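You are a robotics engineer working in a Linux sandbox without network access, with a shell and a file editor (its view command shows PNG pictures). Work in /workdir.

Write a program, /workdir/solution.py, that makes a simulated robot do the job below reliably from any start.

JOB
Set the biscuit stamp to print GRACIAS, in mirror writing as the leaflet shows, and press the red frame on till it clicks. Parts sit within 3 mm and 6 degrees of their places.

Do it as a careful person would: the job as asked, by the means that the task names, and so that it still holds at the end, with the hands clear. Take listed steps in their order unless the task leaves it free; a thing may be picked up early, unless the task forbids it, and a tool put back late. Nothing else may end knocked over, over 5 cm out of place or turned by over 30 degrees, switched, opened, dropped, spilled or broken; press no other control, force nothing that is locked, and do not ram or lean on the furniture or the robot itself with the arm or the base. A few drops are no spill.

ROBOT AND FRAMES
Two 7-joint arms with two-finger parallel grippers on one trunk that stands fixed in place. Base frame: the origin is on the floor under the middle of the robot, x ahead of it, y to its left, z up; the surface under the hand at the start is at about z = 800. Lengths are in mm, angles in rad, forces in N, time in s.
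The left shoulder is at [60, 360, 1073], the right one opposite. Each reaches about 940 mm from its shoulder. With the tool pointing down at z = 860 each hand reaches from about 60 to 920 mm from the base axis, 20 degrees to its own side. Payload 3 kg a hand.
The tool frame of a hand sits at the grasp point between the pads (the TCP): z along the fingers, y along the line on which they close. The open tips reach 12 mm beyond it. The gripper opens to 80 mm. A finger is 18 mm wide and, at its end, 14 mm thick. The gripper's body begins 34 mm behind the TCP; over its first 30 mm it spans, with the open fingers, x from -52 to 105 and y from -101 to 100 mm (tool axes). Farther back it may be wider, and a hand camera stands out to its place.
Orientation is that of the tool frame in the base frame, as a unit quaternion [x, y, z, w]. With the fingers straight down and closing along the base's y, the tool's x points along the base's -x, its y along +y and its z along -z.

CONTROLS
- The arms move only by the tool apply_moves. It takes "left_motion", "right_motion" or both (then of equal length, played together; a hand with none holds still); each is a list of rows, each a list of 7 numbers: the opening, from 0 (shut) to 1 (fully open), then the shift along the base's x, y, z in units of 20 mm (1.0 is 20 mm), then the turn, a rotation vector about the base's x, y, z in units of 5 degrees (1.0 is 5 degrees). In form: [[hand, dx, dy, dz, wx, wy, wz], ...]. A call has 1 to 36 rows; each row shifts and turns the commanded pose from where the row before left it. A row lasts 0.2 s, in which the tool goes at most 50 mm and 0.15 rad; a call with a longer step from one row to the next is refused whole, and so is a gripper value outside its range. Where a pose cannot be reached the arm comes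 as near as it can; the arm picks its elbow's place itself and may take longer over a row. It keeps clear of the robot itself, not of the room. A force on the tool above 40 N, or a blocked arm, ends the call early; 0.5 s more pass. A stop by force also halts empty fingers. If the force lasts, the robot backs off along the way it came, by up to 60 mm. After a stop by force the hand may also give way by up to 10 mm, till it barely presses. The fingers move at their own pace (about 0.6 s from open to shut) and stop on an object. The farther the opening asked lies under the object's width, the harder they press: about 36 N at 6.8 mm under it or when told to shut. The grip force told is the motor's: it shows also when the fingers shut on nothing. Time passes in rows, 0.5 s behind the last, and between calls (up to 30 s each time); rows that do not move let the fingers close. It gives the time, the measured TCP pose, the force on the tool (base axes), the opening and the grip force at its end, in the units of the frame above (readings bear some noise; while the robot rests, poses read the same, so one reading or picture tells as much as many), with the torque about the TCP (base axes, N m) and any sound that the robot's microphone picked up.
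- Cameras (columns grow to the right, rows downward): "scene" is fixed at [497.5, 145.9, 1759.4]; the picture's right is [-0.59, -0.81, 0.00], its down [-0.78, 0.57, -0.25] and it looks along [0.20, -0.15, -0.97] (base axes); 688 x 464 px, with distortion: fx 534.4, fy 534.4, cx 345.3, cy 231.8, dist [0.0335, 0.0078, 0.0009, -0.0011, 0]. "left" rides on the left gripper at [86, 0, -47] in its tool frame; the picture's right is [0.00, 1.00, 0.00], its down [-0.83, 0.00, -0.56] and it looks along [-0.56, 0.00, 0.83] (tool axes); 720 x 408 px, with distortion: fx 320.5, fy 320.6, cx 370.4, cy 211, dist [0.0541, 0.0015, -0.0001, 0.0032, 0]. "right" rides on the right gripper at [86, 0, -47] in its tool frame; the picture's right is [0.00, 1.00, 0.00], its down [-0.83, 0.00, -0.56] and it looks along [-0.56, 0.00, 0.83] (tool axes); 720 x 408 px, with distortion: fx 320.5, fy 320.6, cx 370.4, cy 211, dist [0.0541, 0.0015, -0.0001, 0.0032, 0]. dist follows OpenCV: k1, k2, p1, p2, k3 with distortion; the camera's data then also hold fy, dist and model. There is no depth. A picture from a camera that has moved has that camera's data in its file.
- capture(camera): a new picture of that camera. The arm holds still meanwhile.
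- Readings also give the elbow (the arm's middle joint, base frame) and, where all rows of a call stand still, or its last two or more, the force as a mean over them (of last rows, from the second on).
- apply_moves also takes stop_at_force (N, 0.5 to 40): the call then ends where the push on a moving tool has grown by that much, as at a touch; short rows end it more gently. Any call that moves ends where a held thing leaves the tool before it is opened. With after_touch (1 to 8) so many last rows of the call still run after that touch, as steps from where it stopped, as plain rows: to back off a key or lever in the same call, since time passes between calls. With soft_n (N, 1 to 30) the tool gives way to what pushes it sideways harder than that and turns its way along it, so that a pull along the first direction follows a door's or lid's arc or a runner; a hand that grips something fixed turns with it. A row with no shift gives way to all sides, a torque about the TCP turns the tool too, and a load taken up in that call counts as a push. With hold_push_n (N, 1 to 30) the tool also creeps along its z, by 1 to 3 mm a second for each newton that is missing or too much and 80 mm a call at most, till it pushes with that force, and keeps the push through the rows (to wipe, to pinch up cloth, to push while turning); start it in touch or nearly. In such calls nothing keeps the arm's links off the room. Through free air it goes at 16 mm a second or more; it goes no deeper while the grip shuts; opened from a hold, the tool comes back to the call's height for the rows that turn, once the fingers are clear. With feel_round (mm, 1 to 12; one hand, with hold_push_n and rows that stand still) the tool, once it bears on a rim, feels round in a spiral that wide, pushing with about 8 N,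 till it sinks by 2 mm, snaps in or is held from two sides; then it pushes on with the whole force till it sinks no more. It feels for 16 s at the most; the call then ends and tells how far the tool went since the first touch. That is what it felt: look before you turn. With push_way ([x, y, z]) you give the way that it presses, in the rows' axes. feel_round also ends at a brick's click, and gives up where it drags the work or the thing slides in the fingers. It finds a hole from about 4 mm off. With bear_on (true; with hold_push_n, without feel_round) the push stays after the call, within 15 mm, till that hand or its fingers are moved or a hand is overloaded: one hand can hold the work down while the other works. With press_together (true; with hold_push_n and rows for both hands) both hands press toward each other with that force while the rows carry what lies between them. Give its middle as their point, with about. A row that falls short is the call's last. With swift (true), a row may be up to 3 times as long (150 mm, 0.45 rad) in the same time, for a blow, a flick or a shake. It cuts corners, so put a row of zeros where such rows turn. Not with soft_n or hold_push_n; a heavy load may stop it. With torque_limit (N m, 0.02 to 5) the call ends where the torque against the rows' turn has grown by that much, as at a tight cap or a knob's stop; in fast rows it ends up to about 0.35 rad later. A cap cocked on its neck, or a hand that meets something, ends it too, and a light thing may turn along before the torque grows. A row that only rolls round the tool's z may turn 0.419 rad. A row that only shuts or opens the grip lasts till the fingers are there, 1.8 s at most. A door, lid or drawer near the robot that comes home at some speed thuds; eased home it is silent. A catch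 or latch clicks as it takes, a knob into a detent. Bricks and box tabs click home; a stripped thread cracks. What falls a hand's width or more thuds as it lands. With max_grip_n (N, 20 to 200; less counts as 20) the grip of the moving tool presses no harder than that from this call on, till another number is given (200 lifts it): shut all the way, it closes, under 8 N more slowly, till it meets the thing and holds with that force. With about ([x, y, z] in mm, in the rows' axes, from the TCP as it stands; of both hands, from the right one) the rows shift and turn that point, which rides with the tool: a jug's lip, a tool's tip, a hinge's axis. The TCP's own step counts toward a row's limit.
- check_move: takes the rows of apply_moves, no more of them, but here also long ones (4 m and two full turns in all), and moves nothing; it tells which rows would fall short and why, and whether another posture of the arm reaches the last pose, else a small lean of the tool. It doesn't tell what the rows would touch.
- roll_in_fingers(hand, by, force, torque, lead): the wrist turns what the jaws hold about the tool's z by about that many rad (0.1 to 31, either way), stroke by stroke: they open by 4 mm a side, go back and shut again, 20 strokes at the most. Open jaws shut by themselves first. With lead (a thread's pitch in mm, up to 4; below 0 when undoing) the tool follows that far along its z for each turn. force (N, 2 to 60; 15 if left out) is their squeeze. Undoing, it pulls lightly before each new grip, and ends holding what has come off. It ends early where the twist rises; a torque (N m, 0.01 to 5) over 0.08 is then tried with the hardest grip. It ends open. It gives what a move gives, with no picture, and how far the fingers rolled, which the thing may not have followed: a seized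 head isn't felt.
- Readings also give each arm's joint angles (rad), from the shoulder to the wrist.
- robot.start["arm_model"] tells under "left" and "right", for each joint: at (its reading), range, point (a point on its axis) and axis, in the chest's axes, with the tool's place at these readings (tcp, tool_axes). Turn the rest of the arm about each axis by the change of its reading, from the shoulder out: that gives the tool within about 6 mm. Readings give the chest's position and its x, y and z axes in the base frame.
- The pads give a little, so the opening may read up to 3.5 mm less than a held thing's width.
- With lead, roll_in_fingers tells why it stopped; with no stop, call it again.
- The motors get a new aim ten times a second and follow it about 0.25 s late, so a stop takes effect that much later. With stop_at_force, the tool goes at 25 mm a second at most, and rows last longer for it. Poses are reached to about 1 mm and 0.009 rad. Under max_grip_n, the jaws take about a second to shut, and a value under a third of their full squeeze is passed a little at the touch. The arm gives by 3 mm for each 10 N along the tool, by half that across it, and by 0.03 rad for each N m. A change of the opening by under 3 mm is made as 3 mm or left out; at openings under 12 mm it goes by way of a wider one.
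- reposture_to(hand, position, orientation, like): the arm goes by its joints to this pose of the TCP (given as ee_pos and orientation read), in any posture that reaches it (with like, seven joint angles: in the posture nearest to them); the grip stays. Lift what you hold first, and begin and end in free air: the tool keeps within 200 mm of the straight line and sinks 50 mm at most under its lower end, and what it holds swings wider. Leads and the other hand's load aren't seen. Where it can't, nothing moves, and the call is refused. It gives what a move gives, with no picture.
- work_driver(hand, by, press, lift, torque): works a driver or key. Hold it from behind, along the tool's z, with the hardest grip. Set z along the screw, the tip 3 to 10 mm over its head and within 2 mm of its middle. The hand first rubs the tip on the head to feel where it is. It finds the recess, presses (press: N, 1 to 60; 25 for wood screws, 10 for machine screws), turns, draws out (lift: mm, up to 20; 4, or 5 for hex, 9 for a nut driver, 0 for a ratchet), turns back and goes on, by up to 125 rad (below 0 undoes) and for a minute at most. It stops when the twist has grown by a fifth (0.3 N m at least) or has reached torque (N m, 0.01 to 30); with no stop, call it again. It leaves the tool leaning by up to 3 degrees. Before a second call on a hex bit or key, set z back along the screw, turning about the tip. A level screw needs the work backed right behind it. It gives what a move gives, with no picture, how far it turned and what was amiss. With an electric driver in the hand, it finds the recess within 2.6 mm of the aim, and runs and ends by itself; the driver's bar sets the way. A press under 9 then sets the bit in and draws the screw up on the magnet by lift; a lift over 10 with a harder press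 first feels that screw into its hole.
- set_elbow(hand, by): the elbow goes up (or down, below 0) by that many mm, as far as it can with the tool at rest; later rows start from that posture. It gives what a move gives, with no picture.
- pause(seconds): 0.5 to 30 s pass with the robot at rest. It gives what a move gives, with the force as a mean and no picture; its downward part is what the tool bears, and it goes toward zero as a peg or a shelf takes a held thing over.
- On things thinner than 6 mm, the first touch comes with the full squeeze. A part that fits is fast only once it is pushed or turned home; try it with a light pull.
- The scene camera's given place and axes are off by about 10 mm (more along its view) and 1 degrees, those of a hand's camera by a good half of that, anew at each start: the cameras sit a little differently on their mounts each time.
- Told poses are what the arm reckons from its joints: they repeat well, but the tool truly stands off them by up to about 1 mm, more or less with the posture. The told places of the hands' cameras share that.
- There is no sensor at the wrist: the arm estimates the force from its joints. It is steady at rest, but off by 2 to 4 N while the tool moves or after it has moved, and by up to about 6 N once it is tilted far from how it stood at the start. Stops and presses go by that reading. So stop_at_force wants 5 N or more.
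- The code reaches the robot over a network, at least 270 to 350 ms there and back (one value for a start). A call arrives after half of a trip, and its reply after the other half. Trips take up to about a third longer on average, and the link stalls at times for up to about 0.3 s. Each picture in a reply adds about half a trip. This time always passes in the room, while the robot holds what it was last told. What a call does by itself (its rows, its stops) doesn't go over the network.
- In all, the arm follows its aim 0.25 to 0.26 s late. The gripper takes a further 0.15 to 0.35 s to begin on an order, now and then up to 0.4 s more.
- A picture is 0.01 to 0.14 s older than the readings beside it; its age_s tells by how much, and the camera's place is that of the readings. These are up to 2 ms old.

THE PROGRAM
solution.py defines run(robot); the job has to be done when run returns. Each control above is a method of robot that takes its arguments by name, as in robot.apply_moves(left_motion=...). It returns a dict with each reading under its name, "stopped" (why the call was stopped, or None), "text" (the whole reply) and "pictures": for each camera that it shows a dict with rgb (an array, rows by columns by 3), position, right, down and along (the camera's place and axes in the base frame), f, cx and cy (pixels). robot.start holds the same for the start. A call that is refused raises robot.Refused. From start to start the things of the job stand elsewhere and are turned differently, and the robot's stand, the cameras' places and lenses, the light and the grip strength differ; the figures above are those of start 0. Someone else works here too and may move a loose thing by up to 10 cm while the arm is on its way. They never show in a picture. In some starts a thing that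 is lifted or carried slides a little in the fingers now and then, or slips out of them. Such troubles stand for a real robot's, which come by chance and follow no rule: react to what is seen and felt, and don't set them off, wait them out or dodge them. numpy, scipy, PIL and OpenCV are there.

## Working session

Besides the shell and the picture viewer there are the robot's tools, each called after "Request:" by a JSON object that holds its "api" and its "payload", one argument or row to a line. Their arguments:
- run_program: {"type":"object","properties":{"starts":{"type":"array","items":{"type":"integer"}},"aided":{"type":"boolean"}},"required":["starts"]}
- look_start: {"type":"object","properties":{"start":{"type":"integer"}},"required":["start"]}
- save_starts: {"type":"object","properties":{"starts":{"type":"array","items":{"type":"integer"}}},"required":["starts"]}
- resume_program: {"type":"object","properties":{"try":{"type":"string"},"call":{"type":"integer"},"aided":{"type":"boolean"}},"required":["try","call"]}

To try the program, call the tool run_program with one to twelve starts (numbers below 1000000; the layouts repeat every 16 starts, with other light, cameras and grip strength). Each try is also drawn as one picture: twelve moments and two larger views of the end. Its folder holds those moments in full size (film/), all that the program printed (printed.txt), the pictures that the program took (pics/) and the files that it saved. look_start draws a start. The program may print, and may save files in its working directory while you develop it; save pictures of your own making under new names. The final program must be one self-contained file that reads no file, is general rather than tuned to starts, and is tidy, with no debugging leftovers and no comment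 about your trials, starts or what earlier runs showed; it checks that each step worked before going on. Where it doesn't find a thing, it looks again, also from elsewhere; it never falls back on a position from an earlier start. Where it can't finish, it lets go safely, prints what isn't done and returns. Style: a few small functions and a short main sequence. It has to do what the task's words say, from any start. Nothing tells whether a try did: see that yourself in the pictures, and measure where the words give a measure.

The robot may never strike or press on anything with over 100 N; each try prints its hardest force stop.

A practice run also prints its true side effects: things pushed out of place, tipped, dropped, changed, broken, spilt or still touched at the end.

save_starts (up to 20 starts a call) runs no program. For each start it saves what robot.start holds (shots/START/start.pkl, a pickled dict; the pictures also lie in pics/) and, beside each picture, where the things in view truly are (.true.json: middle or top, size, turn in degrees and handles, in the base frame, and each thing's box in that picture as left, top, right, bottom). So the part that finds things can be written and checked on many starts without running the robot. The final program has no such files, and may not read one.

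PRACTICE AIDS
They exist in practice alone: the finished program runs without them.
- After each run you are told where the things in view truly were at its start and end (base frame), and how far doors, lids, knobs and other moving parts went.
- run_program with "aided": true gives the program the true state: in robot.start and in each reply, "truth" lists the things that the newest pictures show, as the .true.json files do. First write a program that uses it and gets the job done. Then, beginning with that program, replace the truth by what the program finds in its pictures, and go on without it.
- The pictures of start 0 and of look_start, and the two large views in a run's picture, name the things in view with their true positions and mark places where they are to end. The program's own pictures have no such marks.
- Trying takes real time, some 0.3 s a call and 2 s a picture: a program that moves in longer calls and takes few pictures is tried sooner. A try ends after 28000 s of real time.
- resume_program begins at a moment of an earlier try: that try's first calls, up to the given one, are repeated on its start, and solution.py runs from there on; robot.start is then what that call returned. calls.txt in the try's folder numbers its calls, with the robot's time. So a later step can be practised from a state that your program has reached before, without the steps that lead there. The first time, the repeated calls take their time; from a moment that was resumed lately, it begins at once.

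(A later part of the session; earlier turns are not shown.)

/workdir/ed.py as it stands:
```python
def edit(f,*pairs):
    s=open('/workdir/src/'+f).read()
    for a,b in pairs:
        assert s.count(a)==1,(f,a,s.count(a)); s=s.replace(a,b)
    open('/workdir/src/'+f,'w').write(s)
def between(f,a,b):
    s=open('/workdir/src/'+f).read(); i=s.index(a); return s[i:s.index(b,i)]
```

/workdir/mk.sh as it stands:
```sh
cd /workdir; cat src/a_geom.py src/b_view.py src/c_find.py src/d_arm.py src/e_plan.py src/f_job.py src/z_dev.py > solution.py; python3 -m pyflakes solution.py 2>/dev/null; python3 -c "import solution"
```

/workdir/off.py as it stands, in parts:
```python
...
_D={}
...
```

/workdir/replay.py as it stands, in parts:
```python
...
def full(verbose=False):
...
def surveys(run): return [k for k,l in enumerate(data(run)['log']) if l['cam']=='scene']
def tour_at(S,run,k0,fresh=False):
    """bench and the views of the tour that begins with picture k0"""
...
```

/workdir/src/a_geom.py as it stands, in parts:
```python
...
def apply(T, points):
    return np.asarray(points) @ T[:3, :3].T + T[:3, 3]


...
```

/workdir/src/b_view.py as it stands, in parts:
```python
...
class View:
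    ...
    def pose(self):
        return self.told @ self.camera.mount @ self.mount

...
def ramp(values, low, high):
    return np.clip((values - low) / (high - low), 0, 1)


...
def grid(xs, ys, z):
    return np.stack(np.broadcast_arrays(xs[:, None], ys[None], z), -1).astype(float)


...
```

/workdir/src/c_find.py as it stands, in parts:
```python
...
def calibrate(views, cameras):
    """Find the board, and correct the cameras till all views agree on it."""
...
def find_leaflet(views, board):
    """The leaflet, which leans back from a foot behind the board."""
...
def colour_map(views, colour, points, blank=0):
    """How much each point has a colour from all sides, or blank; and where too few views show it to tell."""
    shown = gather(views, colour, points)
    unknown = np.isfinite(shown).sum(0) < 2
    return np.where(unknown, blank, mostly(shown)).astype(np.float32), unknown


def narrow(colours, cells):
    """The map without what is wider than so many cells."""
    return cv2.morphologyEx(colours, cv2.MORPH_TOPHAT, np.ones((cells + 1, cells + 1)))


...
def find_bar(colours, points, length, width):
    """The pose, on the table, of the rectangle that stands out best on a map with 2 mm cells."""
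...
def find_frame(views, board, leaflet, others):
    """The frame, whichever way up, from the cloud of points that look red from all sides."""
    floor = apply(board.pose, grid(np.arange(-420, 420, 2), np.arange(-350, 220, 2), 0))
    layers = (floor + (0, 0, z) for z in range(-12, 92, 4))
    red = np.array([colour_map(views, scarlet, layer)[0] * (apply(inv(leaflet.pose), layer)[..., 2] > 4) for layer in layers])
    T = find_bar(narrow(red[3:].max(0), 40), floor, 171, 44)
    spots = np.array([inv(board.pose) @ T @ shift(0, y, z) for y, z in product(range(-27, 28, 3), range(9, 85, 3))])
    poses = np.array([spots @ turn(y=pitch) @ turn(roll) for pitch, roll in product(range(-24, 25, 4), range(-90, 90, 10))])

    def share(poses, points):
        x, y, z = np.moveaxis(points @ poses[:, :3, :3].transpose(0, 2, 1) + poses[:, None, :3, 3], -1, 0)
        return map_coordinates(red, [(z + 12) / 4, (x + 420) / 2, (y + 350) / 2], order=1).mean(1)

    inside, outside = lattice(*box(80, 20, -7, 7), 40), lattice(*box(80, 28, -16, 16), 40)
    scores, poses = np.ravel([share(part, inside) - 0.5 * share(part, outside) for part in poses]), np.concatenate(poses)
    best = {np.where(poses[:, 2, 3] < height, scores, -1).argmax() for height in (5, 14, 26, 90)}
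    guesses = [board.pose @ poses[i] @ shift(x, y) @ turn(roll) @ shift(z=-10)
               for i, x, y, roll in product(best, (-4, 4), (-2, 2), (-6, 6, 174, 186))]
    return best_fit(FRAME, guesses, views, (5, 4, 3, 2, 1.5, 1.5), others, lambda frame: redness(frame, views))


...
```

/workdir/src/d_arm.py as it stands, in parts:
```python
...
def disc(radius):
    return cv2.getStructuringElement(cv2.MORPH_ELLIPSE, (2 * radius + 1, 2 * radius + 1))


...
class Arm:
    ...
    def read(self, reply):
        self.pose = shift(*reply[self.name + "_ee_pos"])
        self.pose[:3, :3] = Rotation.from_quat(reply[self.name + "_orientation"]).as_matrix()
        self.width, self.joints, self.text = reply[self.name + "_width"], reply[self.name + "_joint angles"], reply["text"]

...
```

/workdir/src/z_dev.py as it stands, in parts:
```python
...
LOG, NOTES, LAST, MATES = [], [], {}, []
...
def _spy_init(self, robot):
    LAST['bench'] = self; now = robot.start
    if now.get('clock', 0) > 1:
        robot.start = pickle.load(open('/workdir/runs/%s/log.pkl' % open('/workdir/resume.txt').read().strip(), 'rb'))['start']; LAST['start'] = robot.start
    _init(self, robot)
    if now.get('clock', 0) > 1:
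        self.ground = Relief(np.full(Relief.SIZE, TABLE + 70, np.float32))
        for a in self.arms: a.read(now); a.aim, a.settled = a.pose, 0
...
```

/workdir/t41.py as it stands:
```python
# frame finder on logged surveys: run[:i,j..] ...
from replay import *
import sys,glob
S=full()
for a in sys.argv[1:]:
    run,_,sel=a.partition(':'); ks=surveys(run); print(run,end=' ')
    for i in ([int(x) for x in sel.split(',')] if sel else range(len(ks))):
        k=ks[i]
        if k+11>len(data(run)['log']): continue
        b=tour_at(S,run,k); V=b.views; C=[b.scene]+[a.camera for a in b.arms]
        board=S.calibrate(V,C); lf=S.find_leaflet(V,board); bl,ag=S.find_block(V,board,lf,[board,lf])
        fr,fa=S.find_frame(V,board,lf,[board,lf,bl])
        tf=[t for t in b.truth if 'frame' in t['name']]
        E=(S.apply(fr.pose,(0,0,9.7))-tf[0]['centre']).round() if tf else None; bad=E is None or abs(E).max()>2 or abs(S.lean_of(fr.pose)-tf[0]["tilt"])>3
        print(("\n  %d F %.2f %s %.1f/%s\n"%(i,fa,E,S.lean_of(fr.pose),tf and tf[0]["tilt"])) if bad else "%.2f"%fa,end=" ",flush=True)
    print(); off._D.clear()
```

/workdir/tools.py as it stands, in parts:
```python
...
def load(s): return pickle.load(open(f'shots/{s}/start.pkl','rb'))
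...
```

```bash
cd /workdir && export OMP_NUM_THREADS=1 OPENBLAS_NUM_THREADS=1; cat > t46.py <<'E'
from replay import *
import sys,glob
S=full(); last=None
for a in sys.argv[1:]:
    run,i=a.split(':')
    if run!=last: off._D.clear(); last=run
    b=tour_at(S,run,surveys(run)[int(i)]); V=b.views; C=[b.scene]+[a.camera for a in b.arms]
    board=S.calibrate(V,C); lf=S.find_leaflet(V,board)
    floor=S.apply(board.pose,S.grid(np.arange(-420,420,2),np.arange(-350,220,2),0))
    raw=np.array([S.colour_map(V,S.scarlet,floor+(0,0,z))[0] for z in range(0,92,4)]); d=np.array([S.apply(S.inv(lf.pose),floor+(0,0,z))[...,2] for z in range(0,92,4)])
    tf=[t for t in b.truth if 'frame' in t['name']][0]; print(a,end=' ')
    for m in (4,8,12,16):
        top=S.narrow((raw*(d>m)).max(0),40); T=S.find_bar(top,floor,171,44); e=S.apply(S.inv(T),tf['centre'])[:2].round()
        x=S.apply(S.inv(T),floor); inner=(abs(x[...,0])<85)&(abs(x[...,1])<22); outer=(abs(x[...,0])<95)&(abs(x[...,1])<32)&~inner
        print(e,'%.2f'%(top[inner].mean()-.7*top[outer].mean()),end=' | ')
    print()
E
python3 t46.py 024_start9:{0,2,3,4} 025_start11:6 > o0.txt & python3 t46.py 025_start1:{5,7} 025_start4:{6,13} 025_start2:4 > o1.txt; wait; cat o0.txt o1.txt
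```

```text
024_start9:0 [-10. 215.] 0.32 | [0. 1.] 0.33 | [0. 1.] 0.33 | [0. 1.] 0.33 | 
024_start9:2 [ -9. 215.] 0.34 | [0. 1.] 0.35 | [0. 1.] 0.35 | [0. 1.] 0.35 | 
024_start9:3 [-12. 217.] 0.32 | [0. 0.] 0.33 | [0. 0.] 0.33 | [0. 0.] 0.33 | 
024_start9:4 [-11. 217.] 0.31 | [-2.  1.] 0.33 | [-2.  1.] 0.33 | [-2.  1.] 0.33 | 
025_start11:6 [-0.  4.] 0.53 | [-0.  4.] 0.53 | [-0.  4.] 0.53 | [-0.  4.] 0.53 | 
025_start1:5 [-1. -1.] 0.54 | [-1.  1.] 0.53 | [-1.  3.] 0.52 | [-1.  5.] 0.47 | 
025_start1:7 [-3. -1.] 0.49 | [-3.  1.] 0.46 | [-1.  5.] 0.44 | [-1.  7.] 0.40 | 
025_start4:6 [-1. -1.] 0.35 | [-1.  3.] 0.38 | [-1.  5.] 0.38 | [-1.  9.] 0.39 | 
025_start4:13 [-2. -1.] 0.43 | [-2.  3.] 0.44 | [-2.  5.] 0.43 | [-2.  9.] 0.41 | 
025_start2:4 [0. 0.] 0.50 | [0. 4.] 0.52 | [0. 6.] 0.51 | [ 0. 10.] 0.49 | 
```

```bash
cd /workdir && export OMP_NUM_THREADS=1 OPENBLAS_NUM_THREADS=1; python3 - <<'E'
s=open('t46.py').read()
a=s.index('    for m in (4,8')
s=s[:a]+'''    for m,mode in ((10,0),(10,1),(10,2),(13,2)):
        top=(raw*(d>m)).max(0)
        if mode: top=S.ramp(top,.4,.9)
        if mode==2: top=cv2.morphologyEx(top,cv2.MORPH_CLOSE,S.disc(9))
        top=S.narrow(top,40); sc=[]
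        for k in range(2):
            T=S.find_bar(top,floor,171,44); e=S.apply(S.inv(T),tf['centre'])[:2].round()
            x=S.apply(S.inv(T),floor); inner=(abs(x[...,0])<85)&(abs(x[...,1])<22); outer=(abs(x[...,0])<95)&(abs(x[...,1])<32)&~inner
            if not k: print(e,end=' ')
            print('%.2f'%(top[inner].mean()-.7*top[outer].mean()),end=' '); top=top*~(inner|outer)
        print('|',end=' ')
    print()
'''
open('t46.py','w').write(s)
E
python3 t46.py 024_start9:{0,2,3} 025_start11:6 023_start{3,4}:0 > o0.txt & python3 t46.py 025_start1:{5,7} 025_start4:{6,13} 025_start2:4 021_start10:0 > o1.txt; wait; cat o0.txt o1.txt
```

```text
024_start9:0 [0. 1.] 0.33 0.24 | [0. 1.] 0.22 0.14 | [0. 1.] 0.52 0.29 | [0. 1.] 0.52 0.18 | 
024_start9:2 [0. 1.] 0.35 0.27 | [0. 1.] 0.24 0.16 | [0. 1.] 0.58 0.31 | [0. 1.] 0.58 0.25 | 
024_start9:3 [0. 0.] 0.33 0.25 | [0. 0.] 0.24 0.14 | [0. 0.] 0.54 0.38 | [0. 0.] 0.54 0.20 | 
025_start11:6 [-0.  4.] 0.53 0.17 | [-0.  8.] 0.55 0.06 | [-0.  8.] 0.55 0.18 | [-0.  8.] 0.55 0.06 | 
023_start3:0 [ 3. -2.] 0.55 0.24 | [ 1. -0.] 0.63 0.12 | [ 1. -0.] 0.88 0.46 | [ 1. -0.] 0.88 0.31 | 
023_start4:0 [-1.  0.] 0.41 0.21 | [ 1. -1.] 0.41 0.10 | [ 1. -1.] 0.92 0.20 | [ 1. -1.] 0.92 0.06 | 
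025_start1:5 [-1.  1.] 0.52 0.16 | [-1.  1.] 0.59 0.13 | [-63.  65.] 0.60 0.33 | [-1. -1.] 0.66 0.15 | 
025_start1:7 [-1.  3.] 0.46 0.16 | [-1.  3.] 0.52 0.12 | [-3. -1.] 0.64 0.18 | [-1. -1.] 0.68 0.06 | 
025_start4:6 [-1.  3.] 0.37 0.11 | [-1.  3.] 0.46 0.05 | [3. 3.] 0.59 0.18 | [-1.  5.] 0.60 0.17 | 
025_start4:13 [-2.  3.] 0.43 0.15 | [-2.  3.] 0.46 0.11 | [-2. -1.] 0.64 0.45 | [ 0. -1.] 0.66 0.24 | 
025_start2:4 [0. 4.] 0.51 0.13 | [0. 4.] 0.60 0.11 | [0. 2.] 0.67 0.15 | [-2. -2.] 0.71 0.08 | 
021_start10:0 [ 2. -1.] 0.45 0.22 | [ 2. -1.] 0.48 0.14 | [ 2. -1.] 0.92 0.23 | [ 2. -1.] 0.92 0.15 | 
```

```bash
cd /workdir && export OMP_NUM_THREADS=1 OPENBLAS_NUM_THREADS=1; python3 - <<'E'
from ed import edit, between
f='c_find.py'
edit(f,(between(f,'    floor = apply(board.pose, grid(np.arange(-420, 420, 2)','    spots = np.array([inv'),'''    floor, levels = apply(board.pose, grid(np.arange(-420, 420, 2), np.arange(-350, 220, 2), 0)), np.arange(-12, 92, 4)
    red = np.array([colour_map(views, scarlet, floor + (0, 0, z))[0] for z in levels])
    off_leaflet = apply(inv(leaflet.pose), floor)[..., 2] > 14 - leaflet.pose[2, 2] * levels[:, None, None]
    outline = narrow(ramp((red * off_leaflet)[3:].max(0), 0.4, 0.9), 40)
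    T = find_bar(cv2.morphologyEx(outline, cv2.MORPH_CLOSE, disc(9)), floor, 171, 44)
'''))
E
sh mk.sh; (python3 t41.py 025_start1:5,6,7,9,11 025_start4:5,6,7,13 025_start11:0,5,6 $(for r in runs/021_start{1,2,6,7,8,10,11,12,15}; do echo ${r#runs/}:0; done) > o0.txt & python3 t41.py 024_start9 025_start2:4,6,8 $(for r in runs/023_start{0,3,4,5,6,9,12,13,14}; do echo ${r#runs/}:0; done) > o1.txt; wait); cat o0.txt o1.txt | tr '\n' ' '
```

```text
025_start1 0.79 0.76 0.72 0.79 0.80  025_start4 0.71 0.75 0.68 0.70  025_start11 0.76 0.83 0.72  021_start1 0.78  021_start2 0.68  021_start6 0.74  021_start7 0.73  021_start8 0.81  021_start10 0.80  021_start11 0.79  021_start12 0.84  021_start15 0.68  024_start9 0.81 0.88    2 F 0.77 [-0. -4. -1.] 179.5/180  0.87 0.87 0.89  025_start2 0.69 0.73 0.45  023_start0 0.83  023_start3 0.72  023_start4 0.73  023_start5 0.76  023_start6 0.74  023_start9 0.74  023_start12 0.84  023_start13 0.78  023_start14 0.70  
```

```bash
cd /workdir && python3 - <<'E'
from ed import edit
edit('z_dev.py',("""        robot.start = pickle.load(open('/workdir/runs/%s/log.pkl' % open('/workdir/resume.txt').read().strip(), 'rb'))['start']; LAST['start'] = robot.start""",
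"""        name = min((l.split() for l in open('/workdir/resume.txt')), key=lambda w: abs(float(w[1]) - now['clock']))[0]
        robot.start = pickle.load(open('/workdir/runs/%s/log.pkl' % name, 'rb'))['start']; LAST['start'] = robot.start"""))
E
sh mk.sh; rm resume.txt; for p in 1:337 2:302 4:387 11:450; do s=${p%:*}; c=${p#*:}; echo 025_start$s $(grep "^$c " runs/025_start$s/calls.txt | cut -d' ' -f2) >> resume.txt; done; cat resume.txt
```

```text
025_start1 1086.5
025_start2 880.5
025_start4 1186.3
025_start11 1431.2
```

Request:
{"api": "resume_program", "payload": {
  "try": "025_start1",
  "call": 337,
  "aided": true
}}

```text
start 1: the program ran to its end; ended at 1332 s after 87 calls; force stops 0; side effects: none; picture: runs/026_start1/film.png
truly, at the start (base frame, mm): stamp block middle [530.0, 70.0, 831.0], turned 90.0 degrees; letter g tile middle [596.0, 144.0, 824.0], turned -72.0 degrees; letter r tile middle [455.0, 25.0, 824.0], turned 174.0 degrees; letter a tile middle [456.0, 241.0, 824.0], turned -69.0 degrees; letter c tile middle [659.0, -109.0, 824.0], turned 139.0 degrees; letter i tile middle [630.0, 330.0, 812.0], turned 10.0 degrees; letter a tile middle [662.0, 17.0, 824.0], turned 103.0 degrees; letter s tile middle [478.0, 307.0, 812.0], turned -177.0 degrees; stamp frame middle [768.0, 139.0, 818.0], turned 131.0 degrees; letter p tile middle [610.0, 260.0, 824.0], turned -88.0 degrees; letter u tile middle [615.0, -120.0, 824.0], turned 93.0 degrees; dough ball middle [553.0, 355.0, 820.0]; letter e tile middle [530.0, -65.0, 824.0], turned 89.0 degrees; dough ball middle [547.0, 433.0, 820.0]; dough ball middle [478.0, 443.0, 817.0]; white thread middle [636.0, 458.0, 801.0]
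truly, at the end (base frame, mm): stamp block middle [631.0, 29.0, 831.0], turned 105.0 degrees; letter g tile middle [613.0, 93.0, 854.0], turned 105.0 degrees; letter r tile middle [619.0, 72.0, 854.0], turned 105.0 degrees; letter a tile middle [642.0, -13.0, 854.0], turned 105.0 degrees; letter c tile middle [631.0, 30.0, 854.0], turned 105.0 degrees; letter i tile middle [637.0, 8.0, 854.0], turned -75.0 degrees; letter a tile middle [625.0, 50.0, 854.0], turned 105.0 degrees; letter s tile middle [648.0, -34.0, 854.0], turned -75.0 degrees; stamp frame middle [631.0, 29.0, 848.0], turned 105.0 degrees; wooden biscuit press middle [685.0, -405.0, 843.0], turned -90.0 degrees; dough ball middle [547.0, 433.0, 820.0]; dough ball middle [566.0, 565.0, 818.0]; dough ball middle [522.0, 515.0, 819.0]; dough ball middle [553.0, 355.0, 820.0]; dough ball middle [478.0, 443.0, 817.0]; dough ball middle [501.0, 591.0, 820.0]
The frame has clicked on.
```

Request:
{"api": "resume_program", "payload": {
  "try": "025_start11",
  "call": 450,
  "aided": true
}}

```text
start 11: the program ran to its end; ended at 1646 s after 80 calls; force stops 0; side effects: none; picture: runs/027_start11/film.png
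truly, at the start (base frame, mm): stamp block middle [728.0, 105.0, 831.0], turned -82.0 degrees; letter g tile middle [597.0, 322.0, 813.0], turned 133.0 degrees; letter r tile middle [502.0, 11.0, 824.0], turned 15.0 degrees; letter a tile middle [494.0, 219.0, 824.0], turned -63.0 degrees; letter c tile middle [451.0, -88.0, 824.0], turned 177.0 degrees; letter i tile middle [622.0, 345.0, 812.0], turned -40.0 degrees; letter a tile middle [595.0, -29.0, 824.0], turned 170.0 degrees; letter s tile middle [533.0, 112.0, 824.0], turned -13.0 degrees; stamp frame middle [650.0, 70.0, 822.0], turned 90.0 degrees; weighing scale middle [412.0, -350.0, 858.0], turned -90.0 degrees; dough ball middle [553.0, 355.0, 820.0]; letter p tile middle [610.0, 260.0, 824.0], turned -88.0 degrees; letter u tile middle [615.0, -120.0, 824.0], turned 93.0 degrees; letter e tile middle [530.0, -65.0, 824.0], turned 89.0 degrees; dough ball middle [547.0, 433.0, 820.0]; dough block middle [374.0, 359.0, 811.0]
truly, at the end (base frame, mm): stamp block middle [791.0, -70.0, 819.0], turned -90.0 degrees; letter g tile middle [791.0, -5.0, 842.0], turned 90.0 degrees; letter r tile middle [791.0, -26.0, 842.0], turned 89.0 degrees; letter a tile middle [791.0, -114.0, 842.0], turned 88.0 degrees; letter c tile middle [791.0, -71.0, 842.0], turned 90.0 degrees; letter i tile middle [791.0, -92.0, 842.0], turned -90.0 degrees; letter a tile middle [791.0, -49.0, 842.0], turned 90.0 degrees; letter s tile middle [791.0, -136.0, 842.0], turned -90.0 degrees; stamp frame middle [791.0, -70.0, 836.0], turned -90.0 degrees; wooden biscuit press middle [685.0, -405.0, 843.0], turned -90.0 degrees; dough ball middle [547.0, 433.0, 820.0]; dough ball middle [566.0, 565.0, 818.0]; dough ball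 middle [522.0, 515.0, 819.0]; dough ball middle [553.0, 355.0, 820.0]; dough ball middle [478.0, 443.0, 817.0]; dough ball middle [501.0, 591.0, 820.0]
The frame has clicked on.
```

```bash
cd /workdir; ls; wc -l src/*.py solution.py; cat mk.sh; python3 brief.py 026_start1 027_start11 | tail -60
```

```text
brief.py
dbg.py
devlib.py
e1.py
ed.py
fake.py
letters.pkl
lf_cases.pkl
m1.pkl
m1.py
m2.py
meas.py
mk.sh
mkx.sh
o0.txt
o1.txt
off.py
pics
replay.py
resume.txt
runs
shots
solution.py
src
src_v1
src_v2
src_v3
start0
t1.py
t10.py
t11.py
t12.py
t13.py
t14.py
t15.py
t16.py
t17.py
t18.py
t19.py
t2.py
t20.py
t21.py
t22.py
t23.py
t24.py
t25.py
t26.py
t27.py
t28.py
t29.py
t3.py
t30.py
t31.py
t32.py
t33.py
t34.py
t35.py
t36.py
t37.py
t38.py
t39.py
t4.py
t40.py
t41.py
t42.py
t43.py
t44.py
t45.py
t46.py
t5.py
t6.py
t7.py
t8.py
t9.py
things
things.pkl
tools.py
v
    96 src/a_geom.py
   253 src/b_view.py
   309 src/c_find.py
    17 src/c_find0.py
    75 src/core0.py
   285 src/d_arm.py
   218 src/e_plan.py
   492 src/f_job.py
    21 src/x_elbow.py
    14 src/x_inject.py
    24 src/x_state.py
    54 src/x_survey.py
     9 src/x_try.py
    61 src/z_dev.py
  1714 solution.py
  3642 total
cd /workdir; cat src/a_geom.py src/b_view.py src/c_find.py src/d_arm.py src/e_plan.py src/f_job.py src/z_dev.py > solution.py; python3 -m pyflakes solution.py 2>/dev/null; python3 -c "import solution"
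== 026_start1

  28/10 S:PUE (0 1 2 3 4 5 6)
  30/11 ROOM block for frame
30/11 block r g56/68 10>10 at0.5 w56.0 at-0.2 w3.3 L0.84(1.0 0.2 p4)
  51/15 HANDOVER right [650.0 0.0 980.0] at0.1 w43.7
59/15 frame l g44/56 90> 0
66/16 frame r g44/56  0> 0 at-0.1 w43.3 L0.64(-0.0 0.6 p-0) 0.4 P30T-1.7
== 027_start11

  30/10 S:PEU (0 1 2 3 4 5 6)
  33/11 ROOM block for frame
33/11 DRAG frame right 0 [0.0 -0.0 12.0 0.0 0.0 165.0] [-0.0 30.0 -0.1] touch False [-0.3 0.2 -0.9 dragged [0.4 29.6 -1.2 0.1 at-0.1 w18.5
  48/15 HANDOVER left [600.0 0.0 980.0] at-0.3 w43.4
54/15 frame r g44/56 90> 0
61/16 frame r g44/56  0> 0 at-0.0 w43.2 L0.65(0.1 0.9 p0) 1.0 P30T-1.2
```

```bash
cd /workdir; cp -r src src_v4; cat src/a_geom.py src/b_view.py
```

```text
"""Set the biscuit stamp to GRACIAS and press its frame on.

Lengths are in mm, angles in degrees, and poses are 4 x 4 matrices in the base frame.
"""
from collections import Counter, namedtuple
from contextlib import suppress
from copy import copy
from itertools import product

import cv2
import numpy as np
from numpy.linalg import inv, norm
from scipy.ndimage import map_coordinates
from scipy.spatial.transform import Rotation

WORD = "GRACIAS"
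TABLE = 800.0
ROUNDS = 10


class Trouble(Exception):
    """A step did not go as planned."""


class NoWay(Trouble):
    """A step can't be planned as things stand."""


# ---------------------------------------------------------------- geometry

def shift(x=0.0, y=0.0, z=0.0):
    T = np.eye(4)
    T[:3, 3] = x, y, z
    return T


def turn(x=0.0, y=0.0, z=0.0):
    T = np.eye(4)
    T[:3, :3] = cv2.Rodrigues(np.radians([x, y, z]))[0]
    return T


def placed(T, point):
    """The orientation of T at another point."""
    return shift(*(point - T[:3, 3])) @ T


def nudged(T, step):
    """T shifted by step[:3] and turned about its origin by step[3:], in base axes."""
    return placed(turn(*step[3:]) @ T, T[:3, 3] + step[:3])


def step_between(A, B):
    spin = Rotation.from_matrix(B[:3, :3] @ A[:3, :3].T).as_rotvec()
    return np.r_[B[:3, 3] - A[:3, 3], np.degrees(spin)]


def apply(T, points):
    return np.asarray(points) @ T[:3, :3].T + T[:3, 3]


def dot(a, b):
    return (a * b).sum(-1, keepdims=True)


def unit(a):
    return a / norm(a, axis=-1, keepdims=True)


def lean_of(T):
    """The angle between the z axis of T and straight up."""
    return np.degrees(np.arccos(np.clip(T[2, 2], -1, 1)))


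def box(x, y, z0, z1):
    return (-x, -y, z0), (x, y, z1)


def walls(x, y, inner_x, inner_y, z0, z1):
    """The four boxes round an opening."""
    return [((-x, -y, z0), (x, -inner_y, z1)), ((-x, inner_y, z0), (x, y, z1)),
            ((-x, -y, z0), (-inner_x, y, z1)), ((inner_x, -y, z0), (x, y, z1))]


def corners(boxes):
    return np.array([c for low, high in boxes for c in product(*zip(low, high))], float)


def lattice(low, high, gap):
    """Points on the faces of a box."""
    axes = [np.linspace(a, b, int(np.ceil((b - a) / gap)) + 1) for a, b in zip(low, high)]
    points = np.array(list(product(*axes)))
    return points[((points == low) | (points == high)).any(1)]


DOWN = turn(y=180)


# ---------------------------------------------------------------- pictures

def sample(image, uv):
    maps = uv.reshape(-1, uv.shape[-2], 2).astype(np.float32)
    values = cv2.remap(image, maps, None, cv2.INTER_LINEAR, borderMode=cv2.BORDER_REPLICATE)
    return values.reshape(uv.shape[:-1] + image.shape[2:])


def told_pose(picture):
    u, _, vt = np.linalg.svd(np.array([picture[k] for k in ("right", "down", "along")]).T)
    T = shift(*picture["position"])
    T[:3, :3] = u @ vt
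    return T


class Camera:
    """A camera, with the corrections for its place and its colour cast."""

    FIRMNESS = (0.3, 0.3, 0.3, 2, 2, 2)

    def __init__(self, robot, name):
        self.robot, self.name, self.mount, self.cast = robot, name, np.eye(4), (0, 0)

    def look(self):
        return View(self, self.robot.capture(camera=self.name)["pictures"][self.name])


class View:
    """One picture with its geometry."""

    FIRMNESS = (2, 2, 2, 12, 12, 12)

    def __init__(self, camera, picture):
        self.camera, self.told, self.mount = camera, told_pose(picture), np.eye(4)
        self.focal = np.array([picture["f"], picture["fy"]])
        self.centre = np.array([picture["cx"], picture["cy"]])
        self.dist = picture["dist"]
        self.image = cv2.GaussianBlur(picture["rgb"].astype(np.float32), (0, 0), 0.6)
        log = np.log(self.image + 8)
        self.blue = log[..., 2] - log[..., 1]
        self.warmth = log[..., 0] - log[..., 1] + 0.6 * self.blue
        self.maps = {}
        self.uncover()

    def map(self, colour):
        if (colour, self.camera.cast) not in self.maps:
            self.maps[colour, self.camera.cast] = colour(self).astype(np.float32)
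        return self.maps[colour, self.camera.cast]

    @property
    def pose(self):
        return self.told @ self.camera.mount @ self.mount

    def project(self, points):
        local = apply(inv(self.pose), points)
        x, y = (local[..., i] / np.maximum(local[..., 2], 1) for i in (0, 1))
        k1, k2, p1, p2, k3 = self.dist
        r2 = np.minimum(x * x + y * y, 4)
        gain = 1 + r2 * (k1 + r2 * (k2 + r2 * k3))
        return self.centre + self.focal * np.stack([x * gain + 2 * p1 * x * y + p2 * (r2 + 2 * x * x),
                                                    y * gain + 2 * p2 * x * y + p1 * (r2 + 2 * y * y)], -1)

    def uncover(self):
        self.open = np.pad(np.ones(np.subtract(self.blue.shape, 8), np.float32), 4)

    def outline(self, points):
        return cv2.convexHull(self.project(points).clip(-3000, 3000).round().astype(np.int32))

    def cover(self, points):
        """Mark the outline of these points as not to be looked at."""
        cv2.fillConvexPoly(self.open, self.outline(points), 0)

    def without(self, thing):
        view = copy(self)
        view.open = self.open.copy()
        view.cover(apply(thing.pose, thing.shape.corners))
        return view

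    def shows(self, uv):
        return sample(self.open, uv) > 0.99


def ramp(values, low, high):
    return np.clip((values - low) / (high - low), 0, 1)


def green(view):
    return ramp(view.warmth - view.camera.cast[0], -0.2, -0.4)


def scarlet(view):
    return ramp(view.warmth - view.camera.cast[0], 0.4, 0.7)


def foreign(view):
    """Neither board nor table; nan where the frame is in the way."""
    colour = (1 - green(view)) * ramp(view.warmth - view.camera.cast[0], 0.2, 0.1)
    return np.where(scarlet(view) > 0.3, np.nan, colour)


def pale(view):
    """Paler than wood and dough."""
    return foreign(view) * ramp(view.blue - view.camera.cast[1], -0.42, -0.28)


def paper(view):
    return np.nan_to_num(pale(view))


def cream(view):
    """Pale like a tile, not bluish like the tray; or too bright to tell."""
    return np.maximum(pale(view) * ramp(view.blue - view.camera.cast[1], -0.02, -0.08), ramp(view.image[..., 1], 235, 250))


def dark(view):
    return -view.image.mean(2)


def grid(xs, ys, z):
    return np.stack(np.broadcast_arrays(xs[:, None], ys[None], z), -1).astype(float)


# ---------------------------------------------------------------- fitting shapes to edges

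def ring(x, y, z, middle=0.0):
    points = [(middle + i * x, j * y, z) for i, j in ((-1, -1), (1, -1), (1, 1), (-1, 1))]
    return [(points[i - 1], points[i]) for i in range(4)]


def posts(x, y, z0, z1):
    return [((i, j, z0), (i, j, z1)) for i in (-x, x) for j in (-y, y)]


class Shape:
    """The boxes that make up a part, and points along the edges that show in the given tone."""

    def __init__(self, name, boxes, edges=(), gap=10, tone=lambda view: view.image):
        self.name, self.boxes, self.corners, self.tone = name, np.array(boxes, float), corners(boxes), tone
        self.hull = lattice(self.corners.min(0), self.corners.max(0), 9)
        points, ways = [], []
        for a, b in np.array(edges, float):
            count = max(2, round(norm(b - a) / gap))
            points += list(np.linspace(a, b, count + 2)[1:-1])
            ways += [(b - a) / norm(b - a)] * count
        self.points, self.ways = np.array(points), np.array(ways)


class Thing:
    def __init__(self, shape, pose, letter=None):
        self.shape, self.pose, self.letter = shape, pose, letter

    @property
    def place(self):
        return self.pose[:3, 3]

    def hides(self, points, eye):
        T = inv(self.pose)
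        points = apply(T, points)[:, None]
        ray = apply(T, eye) - points + 1e-9
        a, b = (self.shape.boxes[:, 0] + 0.15 - points) / ray, (self.shape.boxes[:, 1] - 0.15 - points) / ray
        enter, leave = np.minimum(a, b).max(2), np.maximum(a, b).min(2)
        return ((leave > np.maximum(enter, 0)) & (enter < 1)).any(1)


def stamp(filled):
    """The wooden block with its tray, and with tiles in these pockets."""
    boxes = [box(95, 28, -39, -12), box(81, 17, -13, -9.1)] + walls(81, 17.5, 75.5, 13.5, -13, 0)
    boxes += [((x + 9.5, -17, -13), (x + 12.5, 17, 0)) for x in POCKETS[1:]]
    edges = ring(81, 17.5, 0) + ring(81, 17.5, -12) + posts(81, 17.5, -12, 0)
    for index, x in enumerate(POCKETS):
        if index in filled:
            boxes += list(TILE.boxes + (x, 0, -9))
        edges += ring(8.9, 10.95, 12, x) if index in filled else ring(9.5, 13.5, 0, x) + ring(9.5, 13.5, -9, x)
    return Shape("block", boxes, edges, 2)


POCKETS = range(66, -67, -22)  # the first letter is on the right, as a stamp prints mirrored
BOARD = Shape("board", [box(220, 140, -11.5, -0.5)], ring(220, 140, -0.5) + ring(220, 140, -11), 10, lambda v: 150 * v.warmth)
LEAFLET = Shape("leaflet", [box(210, 163, -1, 0)], ring(210, 163, 0), 10, lambda v: 150 * v.warmth)
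TILE = Shape("tile", [box(8.9, 12.9, 0.1, 11), box(8.9, 10.9, 10, 21)],
             ring(8.9, 12.9, 0.1) + ring(8.9, 12.95, 11)[1::2] + ring(8.9, 10.95, 21)
             + posts(8.95, 12.95, 0, 11) + posts(8.95, 10.95, 11, 21), 1.5)
BLOCK = stamp([])
TRAY = Shape("tray", [box(95, 28, -39, -12), box(81, 17.5, -13, -0.1)], ring(81, 17.5, 0), 3, lambda v: 150 * v.blue)
FRAME = Shape("frame", walls(85.5, 22, 77, 12.05, 17.3, 19.3) + walls(85.5, 22, 81.7, 18.2, 0, 18),
              ring(85.5, 22, 0) + ring(85.5, 22, 19.3) + posts(85.5, 22, 0, 19.3)
              + ring(77, 12.05, 19.3) + ring(77, 12.05, 17.3) + ring(81.7, 18.2, 0), 3)


def edge_offsets(image, uv, normal, reach):
    """How far along each normal the nearest clear edge lies, and whether there is one."""
    steps = np.arange(-reach - 1, reach + 1.01, 0.5)
    line, side = uv[:, None] + normal[:, None] * steps[:, None], normal[:, None, ::-1] * (-1.2, 1.2)
    profile = sum(sample(image, line + k * side) for k in (-1, 0, 1)).reshape(len(uv), len(steps), -1) / 3
    slope, steps = norm(profile[:, 2:] - profile[:, :-2], axis=2), steps[2:-2]
    a, b, c = slope[:, :-2], slope[:, 1:-1], slope[:, 2:]
    merit = np.where((b >= a) & (b >= c) & (b > 4), np.minimum(b, 25) * np.exp(-(steps / reach) ** 2), 0)
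    best = np.arange(len(uv)), merit.argmax(1)
    a, b, c = a[best], b[best], c[best]
    return steps[best[1]] + 0.25 * (a - c) / np.minimum(a - 2 * b + c, -1e-6), merit[best] > 0


def edge_terms(thing, view, reach, others):
    """Offsets of a thing's edges in a picture, and how they change as the thing moves."""
    points = apply(thing.pose, thing.shape.points)
    uv = view.project(points)
    seen = view.shows(uv)
    for other in [thing] + [o for o in others if o is not thing]:
        seen[seen] = ~other.hides(points[seen], view.pose[:3, 3])
    if not seen.any():
        return np.zeros((0, 3)), np.zeros((0, 3)), np.zeros(0), 0
    points, uv = points[seen], uv[seen]
    slopes = (view.project(points[:, None] + 0.1 * np.eye(3)) - uv[:, None]) / 0.1
    along = np.einsum("ni,nij->nj", thing.shape.ways[seen] @ thing.pose[:3, :3].T, slopes)
    normal = along[:, ::-1] * (1, -1) / norm(along, axis=1)[:, None]
    offset, found = edge_offsets(thing.shape.tone(view), uv, normal, reach)
    return points[found], np.einsum("nij,nj->ni", slopes, normal)[found], offset[found], len(points)


def fit(things, views, reaches, others=(), cameras=(), firmness=(0.1, 0.1, 0.1, 0.05, 0.05, 0.05)):
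    """Move things, and the mounts of these cameras or views, till the edges lie on those in the pictures.

    Returns the share of the edge points that then agree.
    """
    first = [t.pose for t in things]
    prior = np.r_[np.tile(firmness, len(things)), np.ravel([c.FIRMNESS for c in cameras])] ** 2
    for reach in reaches:
        rows, offsets, total = [], [], 0
        for (i, thing), view in product(enumerate(things), views):
            points, slope, offset, count = edge_terms(thing, view, reach, others)
            row = np.zeros((len(points), len(things) + len(cameras), 6))
            row[:, i] = np.c_[slope, np.radians(np.cross(points - thing.place, slope))]
            for j, camera in enumerate(cameras, len(things)):
                if camera in (view, view.camera):
                    axes, eye = view.pose[:3, :3], view.pose[:3, 3]
                    row[:, j] = -np.c_[slope @ axes, np.radians(np.cross(points - eye, slope)) @ axes]
            rows.append(row.reshape(len(points), len(prior)))
            offsets.append(offset)
            total += count
        J, offset = np.concatenate(rows), np.concatenate(offsets)
        gone = np.concatenate([step_between(T, t.pose) for T, t in zip(first, things)]
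                              + [step_between(np.eye(4), c.mount) for c in cameras])
        step = np.zeros(len(prior))
        for _ in range(6):
            weight = 1 / (1 + ((offset - J @ step) / max(0.4, reach / 3)) ** 2)
            step = np.linalg.solve(J.T @ (J * weight[:, None]) + np.diag(prior), J.T @ (weight * offset) - prior * gone)
        for thing, part in zip(things, step.reshape(-1, 6)):
            thing.pose = nudged(thing.pose, part)
        for camera, part in zip(cameras, step.reshape(-1, 6)[len(things):]):
            camera.mount = camera.mount @ nudged(np.eye(4), part)
    return (abs(offset - J @ step) < 0.8).sum() / (total + 20)
```

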